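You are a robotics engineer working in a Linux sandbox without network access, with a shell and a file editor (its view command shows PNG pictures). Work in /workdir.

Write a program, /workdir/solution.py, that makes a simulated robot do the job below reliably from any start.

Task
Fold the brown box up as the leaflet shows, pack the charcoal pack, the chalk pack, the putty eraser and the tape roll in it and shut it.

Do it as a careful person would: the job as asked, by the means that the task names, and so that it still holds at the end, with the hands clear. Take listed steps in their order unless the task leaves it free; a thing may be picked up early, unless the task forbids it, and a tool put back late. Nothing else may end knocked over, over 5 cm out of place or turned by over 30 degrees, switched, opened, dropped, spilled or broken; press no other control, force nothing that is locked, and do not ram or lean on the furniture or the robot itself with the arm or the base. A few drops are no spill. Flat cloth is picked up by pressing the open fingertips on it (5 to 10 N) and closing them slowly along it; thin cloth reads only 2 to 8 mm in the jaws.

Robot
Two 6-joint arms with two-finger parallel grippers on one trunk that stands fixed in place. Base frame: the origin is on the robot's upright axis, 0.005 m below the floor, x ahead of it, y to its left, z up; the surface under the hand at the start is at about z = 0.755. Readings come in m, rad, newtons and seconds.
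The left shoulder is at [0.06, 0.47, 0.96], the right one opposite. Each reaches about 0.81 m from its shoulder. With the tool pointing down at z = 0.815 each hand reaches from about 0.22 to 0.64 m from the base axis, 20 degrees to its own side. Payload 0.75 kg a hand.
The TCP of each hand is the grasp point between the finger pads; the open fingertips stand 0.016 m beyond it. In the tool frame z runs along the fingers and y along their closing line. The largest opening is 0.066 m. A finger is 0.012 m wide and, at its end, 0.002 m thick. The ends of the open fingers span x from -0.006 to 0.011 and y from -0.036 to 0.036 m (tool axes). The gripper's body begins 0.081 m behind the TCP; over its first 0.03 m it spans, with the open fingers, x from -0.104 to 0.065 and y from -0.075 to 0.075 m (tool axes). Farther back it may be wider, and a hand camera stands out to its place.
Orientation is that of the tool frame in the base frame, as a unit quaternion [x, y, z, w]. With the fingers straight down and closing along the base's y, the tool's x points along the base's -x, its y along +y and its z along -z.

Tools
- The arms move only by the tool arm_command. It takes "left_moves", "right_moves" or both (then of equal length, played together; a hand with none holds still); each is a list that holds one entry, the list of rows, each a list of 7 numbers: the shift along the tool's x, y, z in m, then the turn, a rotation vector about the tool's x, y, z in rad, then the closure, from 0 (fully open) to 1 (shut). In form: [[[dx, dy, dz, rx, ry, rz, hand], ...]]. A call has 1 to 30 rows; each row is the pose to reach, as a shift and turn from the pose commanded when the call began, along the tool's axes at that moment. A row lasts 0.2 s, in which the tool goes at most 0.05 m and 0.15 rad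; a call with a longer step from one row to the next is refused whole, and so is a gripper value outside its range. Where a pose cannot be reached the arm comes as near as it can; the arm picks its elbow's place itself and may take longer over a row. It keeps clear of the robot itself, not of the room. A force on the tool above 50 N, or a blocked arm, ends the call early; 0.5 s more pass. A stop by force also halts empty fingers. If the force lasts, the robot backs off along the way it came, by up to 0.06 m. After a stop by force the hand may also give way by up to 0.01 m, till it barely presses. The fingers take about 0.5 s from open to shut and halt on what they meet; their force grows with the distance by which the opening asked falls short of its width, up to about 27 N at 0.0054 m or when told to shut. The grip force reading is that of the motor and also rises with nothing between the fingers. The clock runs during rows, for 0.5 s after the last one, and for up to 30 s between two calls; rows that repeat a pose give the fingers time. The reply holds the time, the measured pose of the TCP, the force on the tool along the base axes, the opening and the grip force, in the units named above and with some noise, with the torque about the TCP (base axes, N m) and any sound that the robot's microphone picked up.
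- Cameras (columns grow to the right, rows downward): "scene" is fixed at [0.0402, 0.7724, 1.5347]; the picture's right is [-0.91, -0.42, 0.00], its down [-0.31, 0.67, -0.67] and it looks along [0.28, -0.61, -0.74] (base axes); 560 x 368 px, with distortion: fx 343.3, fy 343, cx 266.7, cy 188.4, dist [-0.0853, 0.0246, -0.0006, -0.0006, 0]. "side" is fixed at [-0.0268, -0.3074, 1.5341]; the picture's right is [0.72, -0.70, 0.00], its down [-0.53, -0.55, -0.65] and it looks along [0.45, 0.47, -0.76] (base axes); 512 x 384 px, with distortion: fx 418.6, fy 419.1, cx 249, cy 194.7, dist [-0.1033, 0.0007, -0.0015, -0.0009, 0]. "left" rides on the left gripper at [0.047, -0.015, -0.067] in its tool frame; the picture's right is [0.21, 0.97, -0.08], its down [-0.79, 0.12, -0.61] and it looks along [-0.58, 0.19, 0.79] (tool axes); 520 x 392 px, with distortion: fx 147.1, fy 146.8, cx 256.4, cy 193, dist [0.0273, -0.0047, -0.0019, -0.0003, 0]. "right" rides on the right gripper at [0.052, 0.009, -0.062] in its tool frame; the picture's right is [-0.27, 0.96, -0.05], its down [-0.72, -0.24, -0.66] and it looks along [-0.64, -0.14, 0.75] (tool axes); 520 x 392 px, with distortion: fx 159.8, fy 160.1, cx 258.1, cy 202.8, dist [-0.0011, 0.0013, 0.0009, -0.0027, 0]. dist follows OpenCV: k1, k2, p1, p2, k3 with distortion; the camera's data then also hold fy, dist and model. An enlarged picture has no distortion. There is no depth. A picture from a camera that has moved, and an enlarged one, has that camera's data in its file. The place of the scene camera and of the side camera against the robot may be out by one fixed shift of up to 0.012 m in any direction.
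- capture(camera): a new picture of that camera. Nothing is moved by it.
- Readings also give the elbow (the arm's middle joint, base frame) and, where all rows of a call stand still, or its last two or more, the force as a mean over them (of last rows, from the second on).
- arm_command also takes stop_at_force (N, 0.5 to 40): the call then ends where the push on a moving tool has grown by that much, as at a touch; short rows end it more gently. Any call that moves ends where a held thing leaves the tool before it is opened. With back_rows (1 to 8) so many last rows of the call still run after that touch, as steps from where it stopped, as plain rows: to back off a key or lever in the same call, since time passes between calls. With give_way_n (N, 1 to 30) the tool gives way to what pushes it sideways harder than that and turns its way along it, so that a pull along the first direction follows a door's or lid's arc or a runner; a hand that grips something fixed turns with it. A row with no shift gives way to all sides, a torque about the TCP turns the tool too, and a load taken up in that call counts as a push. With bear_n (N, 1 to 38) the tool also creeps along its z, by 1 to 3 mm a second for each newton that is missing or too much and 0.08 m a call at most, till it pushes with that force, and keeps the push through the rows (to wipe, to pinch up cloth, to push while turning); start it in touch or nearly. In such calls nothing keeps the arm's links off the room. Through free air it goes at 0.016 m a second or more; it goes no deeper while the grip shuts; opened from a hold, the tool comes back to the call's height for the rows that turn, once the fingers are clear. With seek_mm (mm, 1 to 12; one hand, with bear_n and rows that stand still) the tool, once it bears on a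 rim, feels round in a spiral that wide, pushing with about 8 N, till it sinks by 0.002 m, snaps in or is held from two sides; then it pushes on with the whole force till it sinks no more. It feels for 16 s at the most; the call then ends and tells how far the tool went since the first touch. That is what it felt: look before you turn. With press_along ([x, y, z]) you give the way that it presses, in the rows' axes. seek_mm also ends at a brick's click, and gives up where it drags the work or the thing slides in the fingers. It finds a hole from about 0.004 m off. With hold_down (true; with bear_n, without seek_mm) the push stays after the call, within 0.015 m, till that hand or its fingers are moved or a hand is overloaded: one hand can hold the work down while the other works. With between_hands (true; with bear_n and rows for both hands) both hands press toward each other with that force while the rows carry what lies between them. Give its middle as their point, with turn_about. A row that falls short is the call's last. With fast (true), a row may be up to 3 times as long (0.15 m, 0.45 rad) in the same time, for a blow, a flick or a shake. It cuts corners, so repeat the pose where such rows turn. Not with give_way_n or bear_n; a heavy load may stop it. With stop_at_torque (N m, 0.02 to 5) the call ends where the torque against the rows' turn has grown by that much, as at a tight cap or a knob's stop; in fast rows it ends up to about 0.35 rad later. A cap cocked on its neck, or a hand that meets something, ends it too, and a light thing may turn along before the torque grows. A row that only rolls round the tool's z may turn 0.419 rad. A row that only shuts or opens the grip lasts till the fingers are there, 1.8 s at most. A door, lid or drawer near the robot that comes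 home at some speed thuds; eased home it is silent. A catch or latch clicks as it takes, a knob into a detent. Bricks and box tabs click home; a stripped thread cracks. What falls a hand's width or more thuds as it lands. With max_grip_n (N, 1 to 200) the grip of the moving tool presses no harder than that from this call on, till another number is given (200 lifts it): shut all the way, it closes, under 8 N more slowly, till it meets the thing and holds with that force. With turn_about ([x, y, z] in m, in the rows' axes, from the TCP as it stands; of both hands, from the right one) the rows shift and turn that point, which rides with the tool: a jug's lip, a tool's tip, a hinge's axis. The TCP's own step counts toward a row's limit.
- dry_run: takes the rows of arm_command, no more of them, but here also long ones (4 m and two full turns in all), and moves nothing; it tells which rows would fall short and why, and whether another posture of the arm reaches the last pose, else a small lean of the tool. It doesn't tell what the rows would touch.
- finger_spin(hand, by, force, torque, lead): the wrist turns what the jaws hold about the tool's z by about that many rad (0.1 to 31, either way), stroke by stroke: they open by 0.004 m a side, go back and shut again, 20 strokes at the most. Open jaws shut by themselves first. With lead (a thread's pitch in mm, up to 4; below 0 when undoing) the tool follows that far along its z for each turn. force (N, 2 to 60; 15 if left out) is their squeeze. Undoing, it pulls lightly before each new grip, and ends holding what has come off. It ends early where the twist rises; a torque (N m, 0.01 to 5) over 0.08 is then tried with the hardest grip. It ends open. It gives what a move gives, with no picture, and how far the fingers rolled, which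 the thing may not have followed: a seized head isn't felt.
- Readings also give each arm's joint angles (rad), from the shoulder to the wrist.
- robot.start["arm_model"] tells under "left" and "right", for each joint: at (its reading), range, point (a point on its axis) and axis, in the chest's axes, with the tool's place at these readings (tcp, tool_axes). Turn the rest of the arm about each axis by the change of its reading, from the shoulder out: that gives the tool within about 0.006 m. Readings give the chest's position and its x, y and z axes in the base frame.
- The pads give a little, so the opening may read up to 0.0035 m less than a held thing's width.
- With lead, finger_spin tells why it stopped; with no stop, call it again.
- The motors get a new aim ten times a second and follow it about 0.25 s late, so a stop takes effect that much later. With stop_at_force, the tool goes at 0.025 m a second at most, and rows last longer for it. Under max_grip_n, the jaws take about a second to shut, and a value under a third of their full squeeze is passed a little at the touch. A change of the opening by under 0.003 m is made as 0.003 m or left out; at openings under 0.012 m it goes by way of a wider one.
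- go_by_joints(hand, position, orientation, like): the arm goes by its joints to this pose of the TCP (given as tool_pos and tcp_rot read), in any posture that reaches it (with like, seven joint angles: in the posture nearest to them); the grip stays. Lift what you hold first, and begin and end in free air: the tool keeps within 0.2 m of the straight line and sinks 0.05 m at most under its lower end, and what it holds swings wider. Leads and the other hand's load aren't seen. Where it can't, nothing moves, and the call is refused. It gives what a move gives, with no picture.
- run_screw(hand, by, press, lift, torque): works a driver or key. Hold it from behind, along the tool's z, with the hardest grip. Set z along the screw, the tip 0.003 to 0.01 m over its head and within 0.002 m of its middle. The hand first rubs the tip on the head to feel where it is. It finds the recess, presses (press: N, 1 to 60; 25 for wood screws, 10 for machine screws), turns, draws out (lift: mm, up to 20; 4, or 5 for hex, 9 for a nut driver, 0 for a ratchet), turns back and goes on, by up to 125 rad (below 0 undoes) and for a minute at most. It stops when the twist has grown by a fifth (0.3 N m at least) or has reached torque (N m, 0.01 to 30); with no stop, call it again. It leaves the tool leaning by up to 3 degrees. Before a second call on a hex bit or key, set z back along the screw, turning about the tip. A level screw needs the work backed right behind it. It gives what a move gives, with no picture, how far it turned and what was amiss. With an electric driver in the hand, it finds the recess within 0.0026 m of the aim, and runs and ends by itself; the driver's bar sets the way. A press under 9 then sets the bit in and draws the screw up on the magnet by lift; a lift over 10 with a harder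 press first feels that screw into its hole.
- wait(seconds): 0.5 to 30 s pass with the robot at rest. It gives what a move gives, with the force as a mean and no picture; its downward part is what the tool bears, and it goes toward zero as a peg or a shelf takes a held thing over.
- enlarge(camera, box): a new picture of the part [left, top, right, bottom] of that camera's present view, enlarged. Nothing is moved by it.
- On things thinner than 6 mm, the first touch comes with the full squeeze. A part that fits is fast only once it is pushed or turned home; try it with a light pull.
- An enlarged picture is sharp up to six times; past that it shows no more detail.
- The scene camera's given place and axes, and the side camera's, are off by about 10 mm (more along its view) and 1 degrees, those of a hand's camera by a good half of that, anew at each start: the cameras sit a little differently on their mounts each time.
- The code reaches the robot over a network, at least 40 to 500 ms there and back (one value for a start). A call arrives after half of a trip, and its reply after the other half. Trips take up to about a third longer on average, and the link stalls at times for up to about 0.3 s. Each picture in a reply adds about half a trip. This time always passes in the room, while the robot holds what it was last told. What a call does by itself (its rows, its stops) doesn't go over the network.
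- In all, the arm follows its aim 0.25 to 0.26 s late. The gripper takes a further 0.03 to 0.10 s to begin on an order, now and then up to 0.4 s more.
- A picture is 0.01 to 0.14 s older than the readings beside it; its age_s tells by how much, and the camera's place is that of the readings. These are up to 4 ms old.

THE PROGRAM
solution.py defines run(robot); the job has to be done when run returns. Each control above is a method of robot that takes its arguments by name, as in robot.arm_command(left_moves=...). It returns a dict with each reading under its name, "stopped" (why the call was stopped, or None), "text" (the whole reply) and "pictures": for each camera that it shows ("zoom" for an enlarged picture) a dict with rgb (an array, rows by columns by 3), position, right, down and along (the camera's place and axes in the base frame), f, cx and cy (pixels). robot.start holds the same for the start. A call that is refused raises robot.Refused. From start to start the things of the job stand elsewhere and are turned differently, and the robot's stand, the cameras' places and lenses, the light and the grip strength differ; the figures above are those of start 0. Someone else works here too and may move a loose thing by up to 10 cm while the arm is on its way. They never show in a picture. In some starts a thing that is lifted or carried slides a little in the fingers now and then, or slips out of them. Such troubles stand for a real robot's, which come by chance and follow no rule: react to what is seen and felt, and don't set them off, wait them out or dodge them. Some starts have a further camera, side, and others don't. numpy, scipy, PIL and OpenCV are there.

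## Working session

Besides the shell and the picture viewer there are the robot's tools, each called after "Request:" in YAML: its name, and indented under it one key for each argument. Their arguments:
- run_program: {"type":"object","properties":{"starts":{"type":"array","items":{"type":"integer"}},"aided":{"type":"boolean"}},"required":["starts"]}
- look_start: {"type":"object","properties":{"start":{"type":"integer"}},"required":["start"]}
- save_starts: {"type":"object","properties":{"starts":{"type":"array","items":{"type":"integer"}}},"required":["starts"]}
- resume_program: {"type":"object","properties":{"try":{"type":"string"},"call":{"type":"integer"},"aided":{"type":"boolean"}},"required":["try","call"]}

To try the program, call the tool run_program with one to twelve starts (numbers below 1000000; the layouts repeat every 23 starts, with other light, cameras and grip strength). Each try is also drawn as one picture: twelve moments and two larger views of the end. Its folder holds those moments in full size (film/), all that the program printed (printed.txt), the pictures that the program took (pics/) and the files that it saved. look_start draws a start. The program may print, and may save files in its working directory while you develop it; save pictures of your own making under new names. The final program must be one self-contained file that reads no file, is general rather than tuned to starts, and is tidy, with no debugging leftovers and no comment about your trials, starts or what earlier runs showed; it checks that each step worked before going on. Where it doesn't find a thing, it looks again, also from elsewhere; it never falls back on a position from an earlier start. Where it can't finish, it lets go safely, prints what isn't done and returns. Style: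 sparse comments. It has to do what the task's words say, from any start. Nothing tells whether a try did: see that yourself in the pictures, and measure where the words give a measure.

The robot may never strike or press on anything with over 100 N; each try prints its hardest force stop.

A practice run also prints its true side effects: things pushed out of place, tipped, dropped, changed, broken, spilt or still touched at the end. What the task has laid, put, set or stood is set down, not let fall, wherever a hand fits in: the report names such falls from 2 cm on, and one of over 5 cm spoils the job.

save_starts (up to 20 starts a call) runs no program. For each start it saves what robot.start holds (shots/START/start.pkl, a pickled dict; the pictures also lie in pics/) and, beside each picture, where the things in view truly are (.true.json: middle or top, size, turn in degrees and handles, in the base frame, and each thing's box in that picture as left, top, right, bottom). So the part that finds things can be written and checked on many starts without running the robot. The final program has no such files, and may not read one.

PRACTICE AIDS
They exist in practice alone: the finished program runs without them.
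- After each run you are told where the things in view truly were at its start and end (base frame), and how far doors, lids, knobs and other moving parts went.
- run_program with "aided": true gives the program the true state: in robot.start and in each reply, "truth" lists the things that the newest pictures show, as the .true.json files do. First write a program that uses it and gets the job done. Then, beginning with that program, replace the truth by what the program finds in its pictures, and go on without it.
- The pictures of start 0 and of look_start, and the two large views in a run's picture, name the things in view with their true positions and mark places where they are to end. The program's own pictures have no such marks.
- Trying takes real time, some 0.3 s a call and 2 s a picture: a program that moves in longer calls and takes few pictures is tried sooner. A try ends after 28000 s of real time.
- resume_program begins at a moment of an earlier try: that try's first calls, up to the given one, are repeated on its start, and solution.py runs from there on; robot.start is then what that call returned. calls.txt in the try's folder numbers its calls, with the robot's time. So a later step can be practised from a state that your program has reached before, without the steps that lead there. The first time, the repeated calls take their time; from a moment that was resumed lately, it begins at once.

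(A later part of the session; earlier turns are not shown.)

```bash
cd /workdir && cat src/box.py src/dev.py src/e2.py build.py logs.sh rec.py
```

```text
class Camera:
    def __init__(self, picture):
        self.rgb = np.ascontiguousarray(picture['rgb'], np.uint8)
        u, _, vt = np.linalg.svd(np.c_[picture['right'], picture['down'], picture['along']])
        self.T = pose(u @ vt, picture['position'])
        self.focal = np.array([picture['f'], picture.get('fy', picture['f'])], float)
        self.centre = np.array([picture['cx'], picture['cy']], float)
        self.dist = np.array(picture.get('dist', np.zeros(5)), float)
        r = np.linspace(0, 2.5, 251)
        slope = np.gradient(r * (1 + self.dist[0] * r ** 2 + self.dist[1] * r ** 4 + self.dist[4] * r ** 6), r)
        self.limit = r[np.argmax(np.r_[slope[:-1] < 0.55, True])] ** 2
        self.log = np.log(cv2.GaussianBlur(self.rgb.astype(np.float32), (0, 0), 0.8) + 25)

    def project(self, points):
        d = (np.asarray(points, float) - self.T[:3, 3]) @ self.T[:3, :3]
        depth = np.maximum(d[..., 2], 1e-4)
        x, y = d[..., 0] / depth, d[..., 1] / depth
        k1, k2, p1, p2, k3 = self.dist
        r2 = x * x + y * y
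        c = np.minimum(r2, self.limit)
        gain = 1 + c * (k1 + c * (k2 + c * k3)) + np.minimum(r2 - c, 1)
        fade = c / np.maximum(r2, 1e-12)
        return np.stack([x * gain + fade * (2 * p1 * x * y + p2 * (r2 + 2 * x * x)),
                         y * gain + fade * (p1 * (r2 + 2 * y * y) + 2 * p2 * x * y)], -1) * self.focal + self.centre

    def edge(self, points, across, along):
        px = self.project(points)
        normal = units(self.project(points + 1e-4 * along) - px)[:, ::-1] * [1, -1]
        return px, normal * np.sign(np.sum(normal * (self.project(points + 1e-4 * across) - px), 1))[:, None]

    def rays(self, px):
        K = np.array([[self.focal[0], 0, self.centre[0]], [0, self.focal[1], self.centre[1]], [0, 0, 1]])
        xy = cv2.undistortPoints(np.asarray(px, float).reshape(-1, 1, 2), K, self.dist).reshape(-1, 2)
        return np.c_[xy, np.ones(len(xy))] @ self.T[:3, :3].T

    def inside(self, px, border=2):
        h, w = self.rgb.shape[:2]
        return (px[..., 0] > border) & (px[..., 1] > border) & (px[..., 0] < w - 1 - border) & (px[..., 1] < h - 1 - border)


def sample(image, px):
    flat = np.clip(px.reshape(-1, px.shape[-2], 2), -1e4, 1e4).astype(np.float32)
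    out = cv2.remap(image, flat[..., 0], flat[..., 1], cv2.INTER_LINEAR, borderMode=cv2.BORDER_REPLICATE)
    return out.reshape(px.shape[:-1] + image.shape[2:])


def mirrored(half):
    return half + [(-u, v) for u, v in half[::-1]]


def die_cut():
    """Panels of the blank in mm: parent, a point on the crease, its axis, outline. u runs across, v toward the lid."""
    panels = {
        'base': (None, (0, 0), EX, mirrored([(91.5, -96.5), (91.5, 96.5)])),
        'front': ('base', (0, -96.5), -EX, mirrored([(93, -141.5), (93, -96.5)])),
        'top': ('front', (0, -141.5), -EX, mirrored([(89, -148.5), (89, -141.5)])),
        'inner': ('top', (0, -148.5), -EX, mirrored([(33.5, -192), (35.5, -195), (65, -195), (67, -192), (86, -192), (89, -148.5)])),
        'back': ('base', (0, 96.5), EX, mirrored([(91.5, 96.5), (91.5, 141.5)])),
        'lid': ('back', (0, 141.5), EX, mirrored([(87.5, 141.5), (87.5, 324)])),
        'flap': ('lid', (0, 324), EX, mirrored([(81.5, 324), (70, 360)])),
    }
    for s in (-1, 1):
        for name, parent, point, axis, outline in (
                ('side', 'base', (91.5, 0), -s * EY, [(91.5, -93.3), (136.5, -93.3), (136.5, 93.3), (91.5, 93.3)]),
                ('front ear', ('side', s), (114, -93.3), -EX, [(95, -151.5), (125, -151.5), (134.5, -131), (134.5, -93.3), (95, -93.3)]),
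                ('back ear', ('side', s), (114, 93.3), EX, [(95, 93.3), (134.5, 93.3), (134.5, 125), (124.5, 145), (95, 145)]),
                ('wing', 'lid', (87.5, 230), -s * EY, [(87.5, 147.5), (96.5, 150), (105.5, 157.5), (114.5, 170), (123.5, 187.5), (123.5, 303), (87.5, 317)])):
            panels[name, s] = (parent, (s * point[0], point[1]), axis, [(s * u, v) for u, v in outline][::s])
    return {k: (p, np.r_[c, 0] * MM, a, np.array(o) * MM) for k, (p, c, a, o) in panels.items()}


PANELS = die_cut()
NAMES = list(PANELS)
HALF_CARD = 1.5 * MM
PANEL_LOW = np.array([np.r_[PANELS[n][3].min(0), -HALF_CARD] for n in NAMES])
PANEL_HIGH = np.array([np.r_[PANELS[n][3].max(0), HALF_CARD] for n in NAMES])
CHART_ORIGIN, CHART_STEP = np.array([-0.16, -0.22]), 0.25 * MM


def panel_chart():
    chart = np.zeros((2400, 1280), np.uint8)
    for i, name in enumerate(NAMES):
        cv2.fillPoly(chart, [np.round((PANELS[name][3] - CHART_ORIGIN) / CHART_STEP).astype(np.int32)], i + 1)
    return chart


CHART = panel_chart()


def panel_at(uv):
    i = np.clip(np.round((uv - CHART_ORIGIN) / CHART_STEP), 0, [1279, 2399]).astype(int)
    return CHART[i[..., 1], i[..., 0]].astype(int) - 1


def panel_edges(spacing=3 * MM):
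    """Points on all edges: panel, place, outward and lengthwise direction, and if the edge is the panel's crease."""
    rows = []
    for i, (parent, _, _, outline) in enumerate(PANELS.values()):
        for a, b in zip(outline, np.roll(outline, -1, 0)):
            along = unit(b - a)
            out = np.array([along[1], -along[0]])
            n = int(np.linalg.norm(b - a) / spacing)
            for p in a + np.outer((np.arange(n) + 0.5) / max(n, 1), b - a):
                beyond = panel_at(p + 0.8 * MM * out)
                if beyond < 0 or NAMES[beyond] == parent:
                    rows.append([i, *p, 0, *out, 0, *along, 0, beyond >= 0])
    rows = np.array(rows)
    return rows[:, 0].astype(int), rows[:, 1:4], rows[:, 4:7], rows[:, 7:10], rows[:, 10] > 0


EDGE_PANEL, EDGE_POINT, EDGE_OUT, EDGE_ALONG, EDGE_CREASE = panel_edges()
Edges = namedtuple('Edges', 'part local px normal backed')


def placed(frames, points):
    return np.einsum('nij,nj->ni', frames[:, :3, :3], points) + frames[:, :3, 3]


def units(vectors):
    return vectors / (np.linalg.norm(vectors, axis=-1, keepdims=True) + 1e-12)


class Box:
    """Pose of the base panel and the angle of each crease in degrees."""

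    def __init__(self, T, angles=None):
        self.T = T
        self.angles = dict.fromkeys(NAMES, 0.0) | (angles or {})

    def bent(self, angles):
        return Box(self.T, self.angles | angles)

    def frames(self):
        out = {None: self.T}
        for name, (parent, point, axis, _) in PANELS.items():
            out[name] = out[parent] @ turn_about(point, axis * self.angles[name] * DEG)
        return np.array([out[n] for n in NAMES])

    def point(self, name, u, v, w=0):
        return apply(self.frames()[NAMES.index(name)], np.array([u, v, w]) * MM)

    def crease(self, name, along=0.0):
        """Frame on a crease: x into the parent panel, z out of its inner face; the panel folds about +y."""
        parent, point, axis, _ = PANELS[name]
        return self.frames()[NAMES.index(parent)] @ pose(np.c_[np.cross(axis, EZ), axis, EZ], point + np.abs(axis) * along * MM)

    def crossings(self, eye, points, frames, level=0.0):
        """Per panel, where the line from the eye through each point meets it: 1 at the point, inf for a miss."""
        R = frames[:, :3, :3]
        origin = np.einsum('pi,pij->pj', eye - frames[:, :3, 3], R)[:, None]
        way = (points - eye) @ R
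        t = (level - origin[..., 2]) / np.where(np.abs(way[..., 2]) < 1e-9, 1e-9, way[..., 2])
        hit = panel_at(origin[..., :2] + t[..., None] * way[..., :2]) == np.arange(len(R))[:, None]
        return np.where(hit & (t > 0), t, np.inf)

    def rims(self, eye, chosen=slice(None)):
        """Edge points that the eye sees: panel, place on it, place in the room, outward step, if card lies behind."""
        frames, part = self.frames(), EDGE_PANEL[chosen]
        F = frames[part]
        P = placed(F, EDGE_POINT[chosen])
        out, along = (np.einsum('nij,nj->ni', F[:, :3, :3], d[chosen]) for d in (EDGE_OUT, EDGE_ALONG))
        across = units(np.cross(P - eye, along))
        across *= np.where(np.sum(across * out, 1) < 0, -1, 1)[:, None]
        own = np.einsum('nji,nj->ni', F[:, :3, :3], across)
        local = EDGE_POINT[chosen] + HALF_CARD * np.where(EDGE_CREASE[chosen, None], own, np.sign(own) * EZ)
        P = placed(F, local)
        probe = P + 0.7 * MM * across
        t = np.minimum(self.crossings(eye, probe, frames, HALF_CARD), self.crossings(eye, probe, frames, -HALF_CARD))
        t[part, np.arange(len(part))] = np.inf
        seen = t.min(0) > 1
        backed = np.isfinite(self.crossings(eye, P[seen] + 6 * MM * across[seen], frames).min(0))
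        return part[seen], local[seen], P[seen], across[seen], along[seen], backed

    def contour(self, cam, chosen=slice(None)):
        part, local, P, across, along, backed = self.rims(cam.T[:3, 3], chosen)
        px, normal = cam.edge(P, across, along)
        return Edges(*(a[cam.inside(px, 6)] for a in (part, local, px, normal, backed)))

import pickle, base64, zlib, io, os, re
from PIL import Image
np.set_printoptions(suppress=True, linewidth=200, precision=1)
import builtins
def print(*a):
    with open('log.txt', 'a') as f: builtins.print(*a, file=f)
def tip(J, a, f=-1): return apply(inv(J.box.T) @ a.tool, TIP + EY * f * a.opening / 2) * 1000
def brief(J, a, tag='', f=-1):
    print(f"#{J.rig.robot.n} {tag} {tip(J,a,f).round(1).tolist()} F{(J.box.T[:3,:3].T@a.force).round().astype(int).tolist()} o{a.opening*1000:.1f} {J.rig.robot.state()}".replace(', ', ','))
SHORT = {'left side': ('side', -1), 'right side': ('side', 1), 'left front ear': ('front ear', -1), 'right front ear': ('front ear', 1),
         'front wall': 'front', 'wall top': 'top', 'inner wall': 'inner', 'left back ear': ('back ear', -1), 'right back ear': ('back ear', 1),
         'back wall': 'back', 'lid': 'lid', 'left lid wing': ('wing', -1), 'right lid wing': ('wing', 1), 'lid flap': 'flap'}
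def abbr(k):
    return k if isinstance(k, str) else ''.join(w[0] for w in k[0].split()) + '-+'[k[1] > 0]
def fmt(angles):
    return ' '.join(f'{abbr(k)}={v:.0f}' for k, v in angles.items() if abs(v) > 1.5)
class Spy:
    def __init__(s, robot):
        s.r = robot; s.start = robot.start; s.Refused = robot.Refused; s.n = 0; s.th = {}; s.ang = {}; s.fresh = {}; s.k = 0; s.shown = {}; s.rec = []; s.J = None; s.take(robot.start)
    def take(s, r):
        s.fresh = {}
        for t in r.get('truth', []):
            s.th[t['name']] = t
            if 'moves' in t and t['name'][10:] in SHORT: s.ang[SHORT[t['name'][10:]]] = s.fresh[SHORT[t['name'][10:]]] = t['now']
    def box(s):
        b = s.th['brown box']; return Box(pose(rot(EZ * b['yaw'] * DEG), b['centre']), dict(s.ang))
    def state(s):
        b = s.th.get('brown box')
        if not b: return ''
        return f"box {[round(x*1000) for x in b['centre']]} {b['yaw']:.0f} t{b['tilt']} " + s.changed()
    def changed(s):
        new = {k: s.fresh[k] for k in NAMES if k in s.fresh and abs(s.fresh[k] - s.shown.get(k, 0)) > 1.5}; s.shown.update(new)
        return ' '.join(f'{abbr(k)}={v:.0f}' for k, v in new.items())
    def __getattr__(s, name):
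        def f(**k):
            s.n += 1
            r = getattr(s.r, name)(**k); s.take(r)
            s.last = r
            if s.J and name == 'arm_command':
                s.rec.append((s.n, {a.name: a.command for a in s.J.rig.arms.values()}, {x: y for x, y in r.items() if x not in ('pictures', 'truth', 'text')}))
                if s.n % 5 == 0: pickle.dump(s.rec, open('rec.pkl', 'wb'))
            odd = [l for l in r['text'].split('\n') if not re.match(r'(left_|right_|chest|time_s|taken|left joints|right joints|[\d.]+ times|every row)', l)]
            if odd: print(f'  #{s.n} !', ' | '.join(odd)[:300])
            return r
        return f
def note(J, tag=''):
    r = J.rig
    o = ' '.join(f"{a.name[0]}: e{(J.box.T[:3,:3].T@a.error()[:3]*1000).round().astype(int).tolist()} fz{a.force[2]:.0f} o{a.opening*1000:.1f}" for a in r.arms.values() if a.aim is not None and a.tool[2,3]<J.box.T[2,3]+0.29)
    print(f'#{r.robot.n} {tag} {o} | {r.robot.state()}'.replace(', ', ','))
def snap(J, tag, P=None, half=0.16, cams=('scene', 'side')):
    spy = J.rig.robot
    for cam in cams:
        if cam in ('left', 'right'):
            p = spy.capture(camera=cam)['pictures'][cam]
        elif cam in J.fixed:
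            c = J.fixed[cam]; Q = J.box.T[:3, 3] + 0.03 * EZ if P is None else P
            x, y = c.project(Q); h = half / np.linalg.norm(Q - c.T[:3, 3]) * c.focal[0]
            H, W = c.rgb.shape[:2]
            p = spy.enlarge(camera=cam, box=[max(0, int(x - h)), max(0, int(y - h * .7)), min(W, int(x + h)), min(H, int(y + h * .7))])['pictures']['zoom']
        else: continue
        Image.fromarray(p['rgb']).save(f's{spy.n:03d}_{tag}_{cam}.png')
def checkpoint(J, tag):
    spy = J.rig.robot; J.rig.robot = None; J.rig.heard = ''
    import copy
    K = copy.deepcopy(J); J.rig.robot = spy
    for c in K.fixed.values():
        for a, v in list(vars(c).items()):
            if isinstance(v, np.ndarray) and v.size > 1e4: setattr(c, a, np.zeros(v.shape[:2] + (0,)))
    open(f'ck_{tag}.txt', 'w').write(base64.b64encode(zlib.compress(pickle.dumps(Packer.pack(K)))).decode() + f' {spy.n}')
    print(f'CHECKPOINT {tag} call {spy.n}')
class Packer:
    @staticmethod
    def pack(o):
        f = io.BytesIO()
        class P(pickle.Pickler):
            def persistent_id(s, x):
                return x.__name__ if isinstance(x, type) and globals().get(x.__name__) is x and x.__module__ == Packer.__module__ else None
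        P(f).dump(o); return f.getvalue()
    @staticmethod
    def unpack(b):
        class U(pickle.Unpickler):
            def persistent_load(s, n): return globals()[n]
        return U(io.BytesIO(b)).load()
def restore(spy):
    b, n = CHECK.split()
    J = Packer.unpack(pickle.loads(zlib.decompress(base64.b64decode(b)))); J.rig.robot = spy; spy.n = int(n); spy.J = J
    return J
def overlay(view, box, name):
    im = view.rgb.copy()
    _, _, px, _, bk = box.contour(view)
    for p, b in zip(px, bk): im[int(round(p[1])), int(round(p[0]))] = (255, 0, 255) if b else (0, 255, 0)
    Image.fromarray(im).save(name)
def run(robot):
    import traceback
    spy = Spy(robot)
    J = restore(spy) if CHECK else Job(spy)
    spy.J = J
    try: experiment(J, J.rig, J.rig.left, J.rig.right, spy)
    except Exception: print(traceback.format_exc()[-700:])
    pickle.dump(spy.rec, open('rec.pkl', 'wb'))
    checkpoint(J, 'end')
ITEMS = {'charcoal pack': 'charcoal pack', 'chalk pack': 'chalk pack', 'putty eraser': 'putty eraser', 'tape roll': 'tape roll'}
def true_things(J):
    spy = J.rig.robot
    J.things = {k: Thing(J.frame @ pose(rot(EZ * spy.th[k]['yaw'] * DEG), spy.th[k]['centre']), np.array(spy.th[k]['size'])) for k in ITEMS if k in spy.th}
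def dump_views(J, views, name, **more):
    import copy
    vs = [copy.copy(v) for v in views]
    for v in vs: v.log = None
    open(name, 'wb').write(Packer.pack(dict(views=vs, th=dict(J.rig.robot.th), frame=J.frame, board=J.board, **more)))
real_look, real_survey = Job.look, Job.survey
USE_TRUTH = True
def dev_survey(J):
    spy = J.rig.robot; views = real_survey(J); J.frame = pose()
    if spy.th:
        J.frame = J.box.T @ inv(spy.box().T)
        if USE_TRUTH: true_things(J)
    print(f"#{spy.n} SURVEY", (J.box.T[:3,3]*1000).round(), 'off', ((J.box.T[:3,3]-spy.box().T[:3,3])*1000).round() if spy.th else '', 'agree', round(agreement(views, J.box), 2), 'edge', [round(x,2) for x in J.edge], 'board', (J.board.T[:2,3]*1000).round(), (J.board.size*1000).round())
    dump_views(J, views, 'survey.pkl', box=J.box)
    return views
def dev_look(J, creases, *a, **k):
    spy = J.rig.robot; guess = J.box.bent({n: x[0] for n, x in creases.items()}); spy.ang = {}
    views = real_look(J, creases, *a, **k); est = J.box
    if not spy.th:
        print(f"#{spy.n} LOOK {(est.T[:2,3]*1000).round().astype(int).tolist()} {rotvec(est.T[:3,:3])[2]/DEG:.0f} a{agreement(views, est):.2f} " + fmt({n: est.angles[n] for n in creases}))
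        dump_views(J, views, f'look{spy.n:04d}.pkl', guess=guess, creases=creases, true=None)
        return views
    true = Box(J.frame @ spy.box().T, guess.angles | spy.ang); true.T[2, 3] = est.T[2, 3]
    dump_views(J, views, f'look{spy.n:04d}.pkl', guess=guess, creases=creases, true=true)
    D = inv(true.T) @ est.T
    print(f"#{spy.n} LOOK {(true.T[:2,3]*1000).round().astype(int).tolist()} {spy.th['brown box']['yaw']:.0f} d{(D[:2,3]*1000).round().astype(int).tolist()} a{agreement(views, est):.2f} ".replace(', ', ',')
          + ' '.join(f'{abbr(n)}={true.angles[n]:.0f}({est.angles[n]-true.angles[n]:+.0f})' for n in NAMES if n in creases or abs(true.angles[n] - est.angles[n]) > 4))
    if USE_TRUTH:
        J.box = Box(est.T if np.linalg.norm(D[:2, 3]) < 0.004 else true.T, true.angles); true_things(J)
    return views
Job.look, Job.survey = dev_look, dev_survey
def traced(J):
    play = Rig.play
    def f(s, tracks, **k):
        import sys
        fr = sys._getframe(1)
        while fr.f_code.co_name in ('move', 'swing', 'nudge', 'settle'): fr = fr.f_back
        try: play(s, tracks, **k)
        finally:
            if fr.f_code.co_name not in QUIET:
                for a in tracks: brief(J, a, f"{fr.f_code.co_name}:{fr.f_lineno-fr.f_code.co_firstlineno} {a.name[0]} e{(J.box.T[:3,:3].T@a.error()[:3]*1000).round().astype(int).tolist()} g{s.robot.last[a.name+'_grip_force']:.0f}", 0)
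    Rig.play = f
QUIET = {'travel', 'approach', 'rise'}
def rewind(J, rec, n):
    """set the arms' state to that after call n of an earlier try"""
    _, cmds, reply = [r for r in rec if r[0] == n][0]
    for a in J.rig.arms.values():
        a.take(reply); a.command = cmds[a.name]; a.aim = a.q + a.offsets; a.trim = np.zeros(6); a.gap = a.opening
    J.rig.robot.n = n
def closeup(J, cam, P, half, tag):
    spy = J.rig.robot
    c = J.fixed[cam] if cam in J.fixed else J.snapshot(J.rig.arms[cam])
    x, y = c.project(P); h = half / np.linalg.norm(P - c.T[:3, 3]) * c.focal[0]; H, W = c.rgb.shape[:2]
    if cam not in J.fixed: Image.fromarray(c.rgb).save(f's{spy.n:03d}_{tag}_{cam}.png')
    try: p = spy.enlarge(camera=cam, box=[max(0, int(x - h)), max(0, int(y - h * .7)), min(W, int(x + h)), min(H, int(y + h * .7))])['pictures']['zoom']
    except spy.Refused: return
    Image.fromarray(p['rgb']).save(f's{spy.n:03d}_{tag}_{cam}.png')
def chain(J):
    a = J.rig.robot.ang; b = Box(pose(), dict(a))
    p = b.point('inner', 50, -195) * 1000
    return f"({a['front']},{a['top']},{a['inner']}) tab x{p[1]+96.5:.2f} z{p[2]:.2f}"
def experiment(J,rig,L,R,spy):
    traced(J); QUIET.update(('lever','pry','roll_up','touch','bend_over','pause','raise_side','turn_ear','steady','carry','grasp','let_go'))
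    J.wake(); J.survey(); J.raise_sides(); checkpoint(J,'sides')
    for s in (-1,1): J.turn_ear(('front ear',s),[J.at(-s*u,-180,1.5) for u in (70,30)])
    checkpoint(J,'ears')
    J.curl_front(); checkpoint(J,'pin'); J.lock_front()
import sys,glob,pickle,os
# build.py exp.py [checkpoint file [call]]
parts=[l.strip() for l in open('src/ORDER')]
s=''.join(open(f'src/{p}.py').read() for p in parts)
if len(sys.argv)>1:
    s+=open('src/dev.py').read()
    s+='\nCHECK=%r\n'%(open(glob.glob(sys.argv[2])[0]).read() if len(sys.argv)>2 else None)
    if len(sys.argv)>3:
        rec=[r for r in pickle.load(open(os.path.dirname(glob.glob(sys.argv[2])[0])+'/rec.pkl','rb')) if r[0]==int(sys.argv[3])]
        s+='REC=pickle.loads(%r)\n'%pickle.dumps(rec)
    s+=open(sys.argv[1]).read()
open('solution.py','w').write(s)
compile(s,'solution.py','exec')
n=$(ls -d /workdir/runs/*/ | sort | tail -1 | sed 's/.*runs.\([0-9]*\)_.*/\1/'); for d in /workdir/runs/${n}_*; do echo "== $(basename $d)"; grep -E "${1:-.}" $d/log.txt | tail -n ${2:-200} | cut -c1-${3:-200}; done
# rec.py run_glob arm first last : readings in the box frame of the nearest earlier look
exec(open('/workdir/off.py').read())
d=sorted(glob.glob('/workdir/runs/'+sys.argv[1]))[-1]; J=load(d+'/ck_end.txt'); a=J.rig.arms[sys.argv[2]]
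looks={int(f[-8:-4]):f for f in glob.glob(d+'/look*.pkl')}; looks[0]=d+'/survey.pkl'; cache={}
for n,cmd,r in pickle.load(open(d+'/rec.pkl','rb')):
    if int(sys.argv[3])<=n<=int(sys.argv[4]):
        k=max(k for k in looks if k<=n)
        if k not in cache:
            x=Packer.unpack(open(looks[k],'rb').read()) if os.path.exists(looks[k]) else {'box':J.box}; cache[k]=x.get('box') or x.get('true') or x.get('est')
        B=cache[k].T; a.take(r); T=inv(B)@a.tool; C=inv(B)@a.correction(a.q)@cmd[a.name]
        f=lambda p:str(np.round(p*1000,1).tolist()).replace(', ',',')
        print(n,'f-',f(apply(T,TIP-EY*a.opening/2)),'f+',f(apply(T,TIP+EY*a.opening/2)),'o%.1f g%.0f'%(a.opening*1000,r[a.name+'_grip_force']),'z',T[:3,2].round(2),'lead',(1000*(apply(C,TIP)-apply(T,TIP))).round(),'F',(B[:3,:3].T@a.force).round())
```

```bash
cd /workdir && cat src/see.py src/things.py; cat off.py t1.py
```

```text
TOUCH_SPREAD = 0.15 * MM


def pick(edges, which):
    return Edges(*(a[which] for a in edges))


def shifted(T, x):
    return pose(rot(x[3:]) @ T[:3, :3], T[:3, 3] + x[:3])


class View(Camera):
    def __init__(self, picture, mount, arm=None, blockers=()):
        super().__init__(picture)
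        self.given, self.mount, self.arm, self.blockers = self.T, mount, arm, blockers
        self.q = arm.q.copy() if arm else None
        self.slack = np.zeros(6)
        self.place()

    def place(self):
        self.T = (self.arm.correction(self.q) if self.arm else pose()) @ self.given @ small(self.mount) @ small(self.slack)
        return self.T

    def sees(self, points):
        eye = self.T[:3, 3]
        ways, free = units(points - eye), self.inside(self.project(points))
        for *centre, radius in self.blockers:
            offset = centre - eye
            if offset @ self.T[:3, 2] > radius:
                free &= ways @ offset < math.sqrt(offset @ offset - radius ** 2)
        return free

    def responses(self, edges, reach):
        """Strength of a card edge at each pixel step along the normals, and whether the colours there suit one."""
        spots = edges.px[:, None] + np.arange(-reach - 5, reach + 6)[None, :, None] * edges.normal[:, None]
        log = sample(self.log, spots)
        red, blue, warmth = log[..., 0], np.exp(log[..., 2]), log[..., 0] - log[..., 2]
        rise = (blue[:, 6:-4] - blue[:, 4:-6]) / np.maximum(blue[:, 7:-3], blue[:, 3:-7])
        cools = np.maximum(warmth[:, :-10], warmth[:, 3:-7]) - warmth[:, 7:-3] > 0.1
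        lit = red > math.log(85)
        backed = edges.backed[:, None]
        strength = np.where(backed, np.abs(red[:, 6:-4] - red[:, 4:-6]), rise)
        return strength, lit[:, :-10] & self.inside(spots[:, 5:-5], 4) & (strength > 0.06) & np.where(backed, lit[:, 10:], cools)

    def match(self, edges, reach):
        if len(edges.px) == 0:
            return edges
        g, ok = self.responses(edges, reach)
        ok[:, [0, -1]] = False
        ok[:, 1:-1] &= (g[:, 1:-1] >= g[:, :-2]) & (g[:, 1:-1] > g[:, 2:])
        score = ok * np.minimum(g, 0.15) * np.exp(-0.5 * (np.arange(-reach, reach + 1) / reach) ** 2)
        i = np.flatnonzero(ok.any(1))
        j = score[i].argmax(1)
        a, b, c = g[i, j - 1], g[i, j], g[i, j + 1]
        shift = j - reach + 0.5 * (a - c) / np.minimum(a - 2 * b + c, -1e-6)
        return pick(edges, i)._replace(px=edges.px[i] + shift[:, None] * edges.normal[i])


def search(view, box, span, turn, step):
    """Tries shifts and turns of the box for the strongest card-to-table contrast along its outline."""
    _, _, P, across, _, backed = box.rims(view.T[:3, 3], slice(None, None, 6))
    centre = box.T[:3, 3]
    P, across = P[~backed] - centre, across[~backed] * max(0.7 * step, 3 * MM)
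    xs, ys = (np.arange(-round(s / step), round(s / step) + 1) * step for s in span)
    shifts = np.stack(np.meshgrid(xs, ys, [0.0]), -1).reshape(-1, 1, 3)
    warmth, best = view.log[..., 0] - view.log[..., 2], (-1.0, box)
    for yaw in np.arange(-round(turn / step / 4), round(turn / step / 4) + 1) * step * 4:
        px = view.project(np.vstack([P - across, P + across]) @ rot(EZ * yaw).T + centre + shifts)
        inner, outer = np.split(np.where(view.inside(px), sample(warmth, px), np.nan), 2, 1)
        score = np.nan_to_num(np.clip((inner - outer) / 0.15, -1, 1)).mean(1)
        if score.max() > best[0]:
            best = score.max(), Box(shifted(box.T, np.r_[shifts[score.argmax(), 0], 0, 0, yaw]), box.angles)
    return best


def adjust(views, matches, shape, unknowns, reach, touches=(), rounds=3):
    """Gauss-Newton on matched edge points. unknowns: (array, spread) pairs on which shape() and the views' places depend."""
    sigma = np.concatenate([s for _, s in unknowns])
    starts = np.cumsum([0] + [len(s) for _, s in unknowns])

    def twists(place, arrays):
        base, out = np.linalg.inv(place()), np.zeros(place().shape[:-2] + (6, len(sigma)))
        for (x, _), first in zip(unknowns, starts):
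            for k in range(len(x) if any(x is a for a in arrays) else 0):
                x[k] += 1e-6
                D = place() @ base / 1e-6
                x[k] -= 1e-6
                out[..., first + k] = np.concatenate([D[..., :3, 3], D[..., [2, 0, 1], [1, 2, 0]]], -1)
        place()
        return out

    owned = [[v.slack, v.mount] + ([v.arm.offsets] if v.arm else []) for v in views]
    shaping = [x for x, _ in unknowns if not any(x is a for own in owned for a in own)]
    for _ in range(rounds):
        H = np.diag(sigma ** -2.0)
        b = np.concatenate([x for x, _ in unknowns]) / sigma ** 2
        frames, moves = shape().frames(), twists(lambda: shape().frames(), shaping)
        for view, own, m in zip(views, owned, matches):
            if len(m.px) < 8:
                continue
            P = placed(frames[m.part], m.local)
            px = view.project(P)
            r = np.sum((px - m.px) * m.normal, 1)
            g = np.stack([np.sum((view.project(P + 1e-6 * e) - px) * m.normal, 1) for e in np.eye(3)], 1) / 1e-6
            J = np.einsum('ni,nik->nk', np.c_[g, np.cross(P, g)], (moves - twists(view.place, own))[m.part])
            w = np.where(m.backed, 0.25, 1) / (1 + (4 * r / reach) ** 2) / max(4, min(reach, 10) ** 2 / 2)
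            H += J.T @ (J * w[:, None])
            b += J.T @ (w * r)
        for arm, q, read in touches:
            P = apply(arm.correction(q), read)
            J = np.r_[EZ, np.cross(P, EZ)] @ (twists(lambda: arm.correction(q), [arm.offsets]) - moves[0]) / TOUCH_SPREAD
            H += np.outer(J, J)
            b += J * (P[2] - frames[0, 2, 3] - HALF_CARD) / TOUCH_SPREAD
        for (x, _), step in zip(unknowns, np.split(np.linalg.solve(H, b), starts[1:-1])):
            x -= step
        for view in views:
            view.place()


def outline(view, box):
    edges = box.contour(view)
    return pick(edges, ~edges.backed)


def lone_match(view, box):
    """Finds the flat blank's outline in one picture whose place is only roughly known."""
    _, seen = search(view, box, (0.08, 0.08), 10 * DEG, 8 * MM)
    move = np.zeros(6)

    def shape():
        return Box(shifted(seen.T, move))

    for reach in (14, 9, 6, 4):
        match = view.match(outline(view, shape()), reach)
        adjust([view], [match], shape, [(move, np.array([.015, .015, .015, .05, .05, .05]))], reach)
    match = view.match(outline(view, shape()), 2)
    return pick(match, slice(None if len(match.px) > 60 else 0))


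def calibrate(views, box, touches=()):
    """Fits joint offsets, camera mounts and the blank's pose to all pictures and touches of the flat blank."""
    move = np.zeros(6)

    def shape():
        return Box(shifted(box.T, move))

    unknowns = [(move, np.array([.04, .04, .012, 1e-6, 1e-6, .1]))]
    for v in views:
        if v.arm:
            unknowns += [(v.slack, np.repeat([0.6 * MM, 0.004], 3)), (v.mount, np.repeat([4 * MM, 0.007], 3)),
                         (v.arm.offsets, np.array([.01, .01, .012, .03, .03, .04]))]
        else:
            unknowns += [(v.mount, np.array([.008, .008, .014, .014, .014, .014]))]
    unknowns = list({id(x): (x, s) for x, s in unknowns}.values())
    if not touches:
        matches = [lone_match(v, box) for v in views]
        for reach in (200, 30, 8):
            adjust(views, matches, shape, unknowns, reach)
    for reach in (6, 4, 3):
        adjust(views, [v.match(outline(v, shape()), reach) for v in views], shape, unknowns, reach, touches)
    return shape()


def carried_by(name):
    def above(n):
        return n is not None and (n == name or above(PANELS[n][0]))
    return np.array([above(n) for n in NAMES])


CARRIED = {name: carried_by(name) for name in NAMES}


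def support(views, box, chosen):
    """How well the pictures bear out the chosen edge points: about +1 for each that is found, less for the others."""
    total = 0.0
    for view in views:
        edges = box.contour(view, chosen)
        if len(edges.px):
            g, ok = view.responses(edges, 1)
            total += np.sum(((np.minimum(g, 0.2) * ok).max(1) / 0.2 - 0.15) * np.where(edges.backed, 0.5, 1))
    return total


def scan(views, box, name, spread):
    chosen = np.flatnonzero(CARRIED[name][EDGE_PANEL])
    chosen = chosen[::1 + len(chosen) // 120]
    steps = np.arange(-3 * spread, 3 * spread + 1, 0.8 if name in ('back', 'lid') else 2.5)
    options = [(box.bent({name: box.angles[name] + d}), (d / spread) ** 2) for d in steps if -8 < box.angles[name] + d < 175]
    return max(options, key=lambda o: support(views, o[0], chosen) - o[1])[0]


def refine(views, box, creases, reaches, drift=(8 * MM, 0.05), trusted=slice(None)):
    """Fits the box's place on the table and the named creases (name: spread in degrees) to the pictures."""
    move, bend = np.zeros(3), np.zeros(len(creases))

    def shape():
        return Box(shifted(box.T, np.r_[move[:2], 0, 0, 0, move[2]]), box.angles | {k: box.angles[k] + d / DEG for k, d in zip(creases, bend)})

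    unknowns = [(move, np.array(drift)[[0, 0, 1]]), (bend, np.array(list(creases.values())) * DEG)]
    unknowns += [(v.slack, np.repeat([0.6 * MM, 0.004] if v.arm else [0.4 * MM, 0.0005], 3)) for v in views]
    for reach in reaches:
        edges = [shape().contour(v, trusted) for v in views]
        adjust(views, [v.match(pick(e, ~e.backed | (reach < 5)), reach) for v, e in zip(views, edges)], shape, unknowns, reach)
    return shape()


def agreement(views, box, chosen=slice(None)):
    """The share of the outline in sight that the pictures show where the box is thought to be."""
    found = expected = 0
    for view in views:
        edges = box.contour(view, chosen)
        edges = pick(edges, ~edges.backed & view.sees(placed(box.frames()[edges.part], edges.local)))
        found, expected = found + len(view.match(edges, 2).px), expected + len(edges.px)
    return found / max(expected, 30)


def track(views, box, creases):
    trusted = ~np.any([CARRIED[k] for k in creases] + [np.zeros(len(NAMES))], 0)[EDGE_PANEL]
    guesses = [box] + [search(v, box, (0.024, 0.024), 8 * DEG, 6 * MM)[1] for v in views[:1]]
    found = max((refine(views, g, {}, (12, 7, 4), trusted=trusted) for g in guesses), key=lambda b: agreement(views, b, trusted))
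    if agreement(views, found, trusted) < 0.5:
        guesses = [search(v, box, (0.12, 0.12), 40 * DEG, 10 * MM)[1] for v in views]
        found = max([found] + [refine(views, g, {}, (12, 7, 4), trusted=trusted) for g in guesses], key=lambda b: agreement(views, b, trusted))
    for name, spread in creases.items():
        found = scan(views, found, name, spread)
    return refine(views, found, creases, (6, 4, 3), (3 * MM, 0.02))


class Thing:
    def __init__(self, T, size):
        self.T, self.size = T, np.array(size, float)


def grid(low, high, step, z):
    return np.stack(np.meshgrid(np.arange(low[0], high[0], step), np.arange(low[1], high[1], step), [z]), -1)[:, :, 0]


def colours(view, points):
    """Log colours at the points, relative to the table's white, and which of the points are in sight."""
    log, seen = sample(view.log, view.project(points)), view.sees(points)
    if seen.sum() < 50:
        return log, seen & False
    low, high = np.percentile(log[seen].min(1), (80, 97))
    white = np.median(log[seen & (log.min(2) >= low) & (log.min(2) <= high)], 0)
    return log - white, seen


def vote(views, points, measure):
    total, weight = np.zeros((2,) + points.shape[:2])
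    for view in views:
        log, seen = colours(view, points)
        total += seen * measure(*np.moveaxis(log, 2, 0))
        weight += seen
    return (total / np.maximum(weight, 1)).astype(np.float32)


def find_board(views, box):
    centre = box.T[:3, 3]
    points = grid((0.15, centre[1] - 0.56), (0.76, centre[1] - 0.1), 3 * MM, centre[2] + 6 * MM)
    green = vote(views, points, lambda r, g, b: (g - r > 0.13) & (g - b > 0) & (g < -0.3)) > 0.45
    green = ndimage.binary_opening(green, iterations=2)
    labels, count = ndimage.label(ndimage.binary_dilation(green, iterations=10))
    if count == 0:
        return None
    green &= labels == 1 + np.argmax(ndimage.sum(green, labels, range(1, count + 1)))
    middle, size, angle = cv2.minAreaRect(points[green][:, :2].astype(np.float32))
    return Thing(pose(rot(EZ * angle * DEG), [*middle, centre[2] + 2.5 * MM]), np.r_[np.add(size, 3 * MM), 8 * MM])


def find_table_edge(views, box):
    """The table's near edge as x = a + b * y."""
    centre, step = box.T[:3, 3], 4 * MM
    best = (0.0, (centre[0] - 0.12, 0.0))
    for slope in np.arange(-0.3, 0.301, 0.02):
        points = grid((0.14, centre[1] - 0.3), (centre[0] - 0.09, centre[1] + 0.36), step, centre[2] - HALF_CARD)[::3]
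        points[..., 0] += slope * (points[..., 1] - centre[1])
        blue = vote(views, points, lambda r, g, b: np.maximum(b - 2 * np.abs(r - b), -0.9))
        rise = np.clip(blue[:, 3:] - blue[:, :-3], -0.1, 0.3).mean(0)
        score = rise * (1 + 0.03 * np.arange(len(rise)))
        if score.max() > best[0]:
            best = score.max(), (0.14 + (score.argmax() + 1.5) * step - slope * centre[1], slope)
    return best[1]
# offline helpers: load a checkpoint without the robot
import pickle, json, glob, os, sys
exec(''.join(open(f'/workdir/src/{p.strip()}.py').read() for p in open('/workdir/src/ORDER')))
import builtins
_p=print
exec(open('/workdir/src/dev.py').read())
print=builtins.print
np.set_printoptions(suppress=True, linewidth=200, precision=3)
def load(pat):
    b,n=open(sorted(glob.glob(pat))[-1]).read().split()
    return Packer.unpack(pickle.loads(zlib.decompress(base64.b64decode(b))))
class Fake:
    """perfect robot for planning tests"""
    class Refused(Exception): pass
    def __init__(s,J): s.J=J; s.n=0; s.rows=0; s.last={}
    def state(s): return ''
    def reply(s):
        s.n+=1; r={'text':'click','stopped':None}
        for a in s.J.rig.arms.values():
            q=(a.aim-a.offsets) if a.aim is not None else a.q; T=a.kin.forward(q); n=a.name
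            r[n+'_tcp_rot']=Rotation.from_matrix(T[:3,:3]).as_quat(); r[n+'_tool_pos']=T[:3,3]; r[n+'_joint angles']=np.insert(q,2,0)
            r[n+'_opening']=s.opening(a); r[n+'_ft_force']=[0,0,0]; r[n+'_grip_force']=0
        s.last=r
        return r
    def opening(s,a):
        f=sys._getframe()
        while f:
            if f.f_code.co_name in ('lever','pry'): return a.gap+0.008
            f=f.f_back
        return max(a.gap,0.0025)
    def arm_command(s,**k):
        s.rows+=len((k.get('left_moves') or k.get('right_moves'))[0]); return s.reply()
    def wait(s,**k): return s.reply()
    def go_by_joints(s,**k): return s.reply()
def offline(pat):
    J=load(pat); J.rig.robot=Fake(J); Job.look=fake_look
    return J
def show(J,arm,tag=''):
    T=inv(J.box.T)@arm.goal
    print(tag,arm.name,'tip',np.round(apply(T,TIP)*1000),'z',T[:3,2].round(2),'x',T[:3,0].round(2),'q',arm.aim.round(2),'clear',round(J.clearance_test(arm,True)(arm.aim,arm.gap)*1000))
def verbose():
    ap=Mover.approach
    def f(J,arm,*a,**k): ap(J,arm,*a,**k); show(J,arm,sys._getframe(1).f_code.co_name)
    Mover.approach=f

def fake_look(J,creases,target=None):
    global track
    keep=track; track=lambda v,b,c:b; Job.snapshot=lambda *a:None; Job.overviews=lambda *a:[]
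    try: real_look(J,creases,target)
    finally: track=keep
def layout(n):
    s=pickle.load(open(f'/workdir/shots/{n}/start.pkl','rb')); th={}
    for f in glob.glob(f'/workdir/shots/{n}/pics/*.true.json'):
        for t in json.load(open(f))['things']: th[t['name']]=t
    class R: start=s
    J=Job(R); J.rig.robot=Fake(J); Job.look=fake_look; d=pickle.load(open('/workdir/layouts.pkl','rb'))[n]
    J.box=Box(d['T']); J.board=Thing(*d['board']); J.edge=d['edge']; J.rig.robot.th=th
    b=th['brown box']; J.frame=d['T']@inv(pose(rot(EZ*b['yaw']*DEG),b['centre'])); true_things(J)
    J.wake(); J.park(J.right); J.park(J.left)
    return J
def why(J,arm,poses,gap=FULL_GAP,**k):
    c=J.clearance_test(arm,True,**k); out=[]
    for T in poses:
        q=arm.kin.inverse(T)
        out.append('none' if q is None else f"m{arm.kin.margin(T):.2f}(j{np.argmin(np.minimum(q-arm.kin.low,arm.kin.high-q))}) c{c(q,gap)*1000:.0f}")
    return ' | '.join(out)
exec(open('off.py').read())
import traceback,time
from multiprocessing import Pool
def one(n):
    J=layout(n); t=time.time(); msg='ok'
    try:
        J.raise_sides()
        for s in (-1,1): J.turn_ear(('front ear',s),[J.at(-s*u,-180,1.5) for u in (70,30)])
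        J.curl_front(); J.lock_front()
    except Trouble as e: msg=str(e)+' '+' '.join(f'{f.name}:{f.lineno}' for f in traceback.extract_tb(e.__traceback__)[1:])
    return f"{n} {J.box.T[:2,3].round(3)} {rotvec(J.box.T[:3,:3])[2]/DEG:.0f} {msg} {J.rig.robot.n} {J.rig.robot.rows} {time.time()-t:.0f}s"
R=Pool(2).map(one,[int(x) for x in sys.argv[1:]] or range(20))
for r in R:
    if ' ok ' not in r or len(R)<5: print(r)
print(sum(' ok ' in r for r in R),'ok;',R[0])
```

```bash
cd /workdir && ./logs.sh . 60 170 | head -90; python3 rec.py '045*t2' left 118 130
```

```text
== 045_start0
#89 SURVEY [477. 218. 758.] off [ 9. -1.  2.] agree 0.97 edge [np.float64(0.24), np.float64(-0.02)] board [454. -73.] [343. 115.   8.]
#103 LOOK [480,219] 14 d[-1,-1] a0.98 s-=0(+0)
#118 LOOK [481,219] 14 d[-1,-1] a0.98 s-=0(+0)
#133 LOOK [482,219] 14 d[-1,0] a0.98 s-=0(+0)
#152 LOOK [410,235] 0 d[-1,-1] a0.92 s-=21(-2)
#170 LOOK [411,234] 0 d[-1,-1] a0.94 s-=38(-0)
  #176 ! stopped in row 20 (left hand): the held thing left the tool; the commanded pose is now the measured one
#186 LOOK [408,234] -1 d[0,-1] a0.94 s-=59(-0)
#205 LOOK [406,236] 0 d[1,-1] a0.91 s-=82(-9)
#225 LOOK [398,238] 0 d[0,-2] a0.93 s+=21(+0)
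#243 LOOK [395,239] 0 d[0,-2] a0.93 s+=39(+0)
#259 LOOK [396,239] 0 d[0,-1] a0.98 s+=60(+1)
#279 LOOK [406,237] 0 d[0,-1] a0.98 s+=82(+1)
CHECKPOINT sides call 279
#306 LOOK [404,236] 0 d[0,0] a0.92 fe-=88(-1)
#335 LOOK [407,235] -1 d[0,-1] a0.94 fe+=88(-2)
CHECKPOINT ears call 335
#346 curl_front:25 l e[1,-1,1] g27 [-91.6,46.2,48.9] F[-1,1,-10] o2.0 box [395,237,773] -1 t9 s-=88 fe-=88 fe+=88
#347 curl_front:26 r e[-1,3,2] g21 [-72.7,-184.0,2.0] F[-9,-17,6] o0.0 box [396,240,772] -1 t9 
#348 curl_front:27 l e[1,-3,1] g27 [-91.4,47.9,20.6] F[2,0,8] o2.5 box [398,239,757] -1 t0 front=9 top=5 inner=4 s-=92 s+=82
#350 curl_front:28 r e[0,1,-1] g21 [-73.8,-73.4,65.2] F[-7,-20,9] o0.0 box [397,239,756] -1 t0 front=91 top=35 inner=11 fe-=90 fe+=94
#358 LOOK [406,292] -8 d[1,-21] a0.51 front=53(+51) top=15(+19) inner=2(+20)
#359 curl_front:39 r e[2,1,7] g22 [-56.9,-72.4,47.3] F[-10,-25,7] o0.0 box [408,350,756] -11 t0 front=50 top=15 inner=2 s-=82 fe-=88 fe+=88
#365 LOOK [418,350] -11 d[-1,-44] a0.46 front=50(+35) top=15(-6) inner=2(+77)
)
    ~~~~~~~~^^^^^^^^^^^^^^^^^^^^^^^^^^^^^^^^^^^^^^^^^^^^^^^^^^^^^^^^^^^^^^^^^^^^^^^^^^^^^^^^^^^^^^^^^^^^^^^^^^^^^^^^^^^^^^^^^^
  File "solution.py", line 445, in move
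    self.play({arm: self.line(arm, poses, gap, step, rest, push)}, **options)
                    ~~~~~~~~~^^^^^^^^^^^^^^^^^^^^^^^^^^^^^^^^^^^
  File "solution.py", line 440, in line
    track += [(arm.solve(blend(A, B, (i + 1) / n)), now + (g - now) * (i + 1) / n, push) for i in range(n)]
               ~~~~~~~~~^^^^^^^^^^^^^^^^^^^^^^^^^^
  File "solution.py", line 355, in solve
    raise OutOfReach(f'the {self.name} hand cannot reach {np.round(T[:3, 3], 3)}')
<run_path>.OutOfReach: the right hand cannot reach [0.3 0.2 0.8]
CHECKPOINT end call 365
== 045_start2
#117 SURVEY [423.  56. 744.] off [-2.  1. -1.] agree 0.96 edge [np.float64(0.22), np.float64(0.22)] board [ 377. -234.] [120. 321.   8.]
#133 LOOK [426,55] -12 d[0,0] a0.99 s-=0(-0)
#148 LOOK [428,55] -12 d[-1,0] a0.99 s-=0(-0)
#163 LOOK [429,55] -12 d[0,0] a0.99 s-=0(-0)
#177 LOOK [432,54] -11 d[-1,0] a0.99 s-=0(-0)
#190 LOOK [435,53] -11 d[0,0] a0.99 s-=0(-0)
#203 LOOK [438,52] -11 d[0,0] a0.99 s-=0(-0)
#216 LOOK [441,51] -11 d[-1,0] a0.99 s-=0(-0)
#229 LOOK [446,51] -10 d[0,0] a0.99 s-=0(-0)
#243 LOOK [450,50] -10 d[0,0] a0.99 s-=0(-0)
#258 LOOK [454,49] -9 d[-1,-1] a0.99 s-=0(-0)
#271 LOOK [456,48] -9 d[0,0] a0.99 s-=0(-0)
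#284 LOOK [461,47] -9 d[0,0] a0.99 s-=0(-0)
Traceback (most recent call last):
  File "solution.py", line 1420, in run
    try: experiment(J, J.rig, J.rig.left, J.rig.right, spy)
         ~~~~~~~~~~^^^^^^^^^^^^^^^^^^^^^^^^^^^^^^^^^^^^^^^^
  File "solution.py", line 1493, in experiment
    J.wake(); J.survey(); J.raise_sides(); checkpoint(J,'sides')
                          ~~~~~~~~~~~~~^^
  File "solution.py", line 1181, in raise_sides
    self.raise_side(('side', side))
    ~~~~~~~~~~~~~~~^^^^^^^^^^^^^^^^
  File "solution.py", line 1176, in raise_side
    raise Trouble('a side does not stay up')
<run_path>.Trouble: a side does not stay up
CHECKPOINT end call 284
118 f- [-140.3,112.4,53.6] f+ [-100.5,112.2,57.7] o40.0 g0 z [ 0.1   0.   -0.99] lead [ 0. -1. -1.] F [ 4. -2.  6.]
119 f- [-140.5,111.6,6.5] f+ [-100.7,111.4,10.6] o40.0 g0 z [ 0.1  -0.   -0.99] lead [ 0.  0. -0.] F [ 4. -2.  6.]
120 f- [-137.6,112.8,6.3] f+ [-97.9,112.4,10.4] o40.0 g0 z [ 0.1   0.   -0.99] lead [ 4. -2.  3.] F [-12.   6.   4.]
121 f- [-139.3,113.1,6.5] f+ [-99.5,113.0,10.6] o40.0 g0 z [ 0.1   0.   -0.99] lead [ 5. -6. 15.] F [12. -9. -8.]
122 f- [-139.6,110.5,6.9] f+ [-99.8,110.4,11.2] o40.0 g0 z [ 0.11  0.   -0.99] lead [ 4. -4.  5.] F [-8.  7.  3.]
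123 f- [-139.4,110.4,-0.9] f+ [-99.7,110.3,3.4] o40.0 g0 z [ 0.11  0.   -0.99] lead [ 3. -3.  1.] F [-6.  6.  8.]
124 f- [-139.2,110.4,-1.1] f+ [-98.0,110.1,2.8] o41.4 g3 z [ 0.09  0.01 -1.  ] lead [7. 0. 0.] F [-19.   8.  15.]
125 f- [-133.9,109.6,2.1] f+ [-96.5,109.6,1.7] o37.4 g0 z [-0.01  0.01 -1.  ] lead [ 6.  2. -4.] F [-22.  10.  20.]
126 f- [-127.6,109.6,1.9] f+ [-96.6,109.6,1.7] o31.0 g0 z [-0.01  0.   -1.  ] lead [ 3.  2. -4.] F [-13.   6.  18.]
127 f- [-134.3,109.9,59.2] f+ [-84.3,109.9,59.3] o50.0 g0 z [ 0. -0. -1.] lead [ 8. -4. 18.] F [ 1. -1. -9.]
128 f- [-102.0,-42.4,133.8] f+ [-149.8,3.0,134.1] o65.9 g0 z [ 0.18  0.19 -0.97] lead [ 2. -2.  5.] F [-8. 12. -1.]
130 f- [-149.9,-6.3,133.5] f+ [-104.5,41.5,133.3] o65.9 g0 z [ 0.18 -0.18 -0.97] lead [ 3. -2. 17.] F [ 12. -13.  -3.]
```

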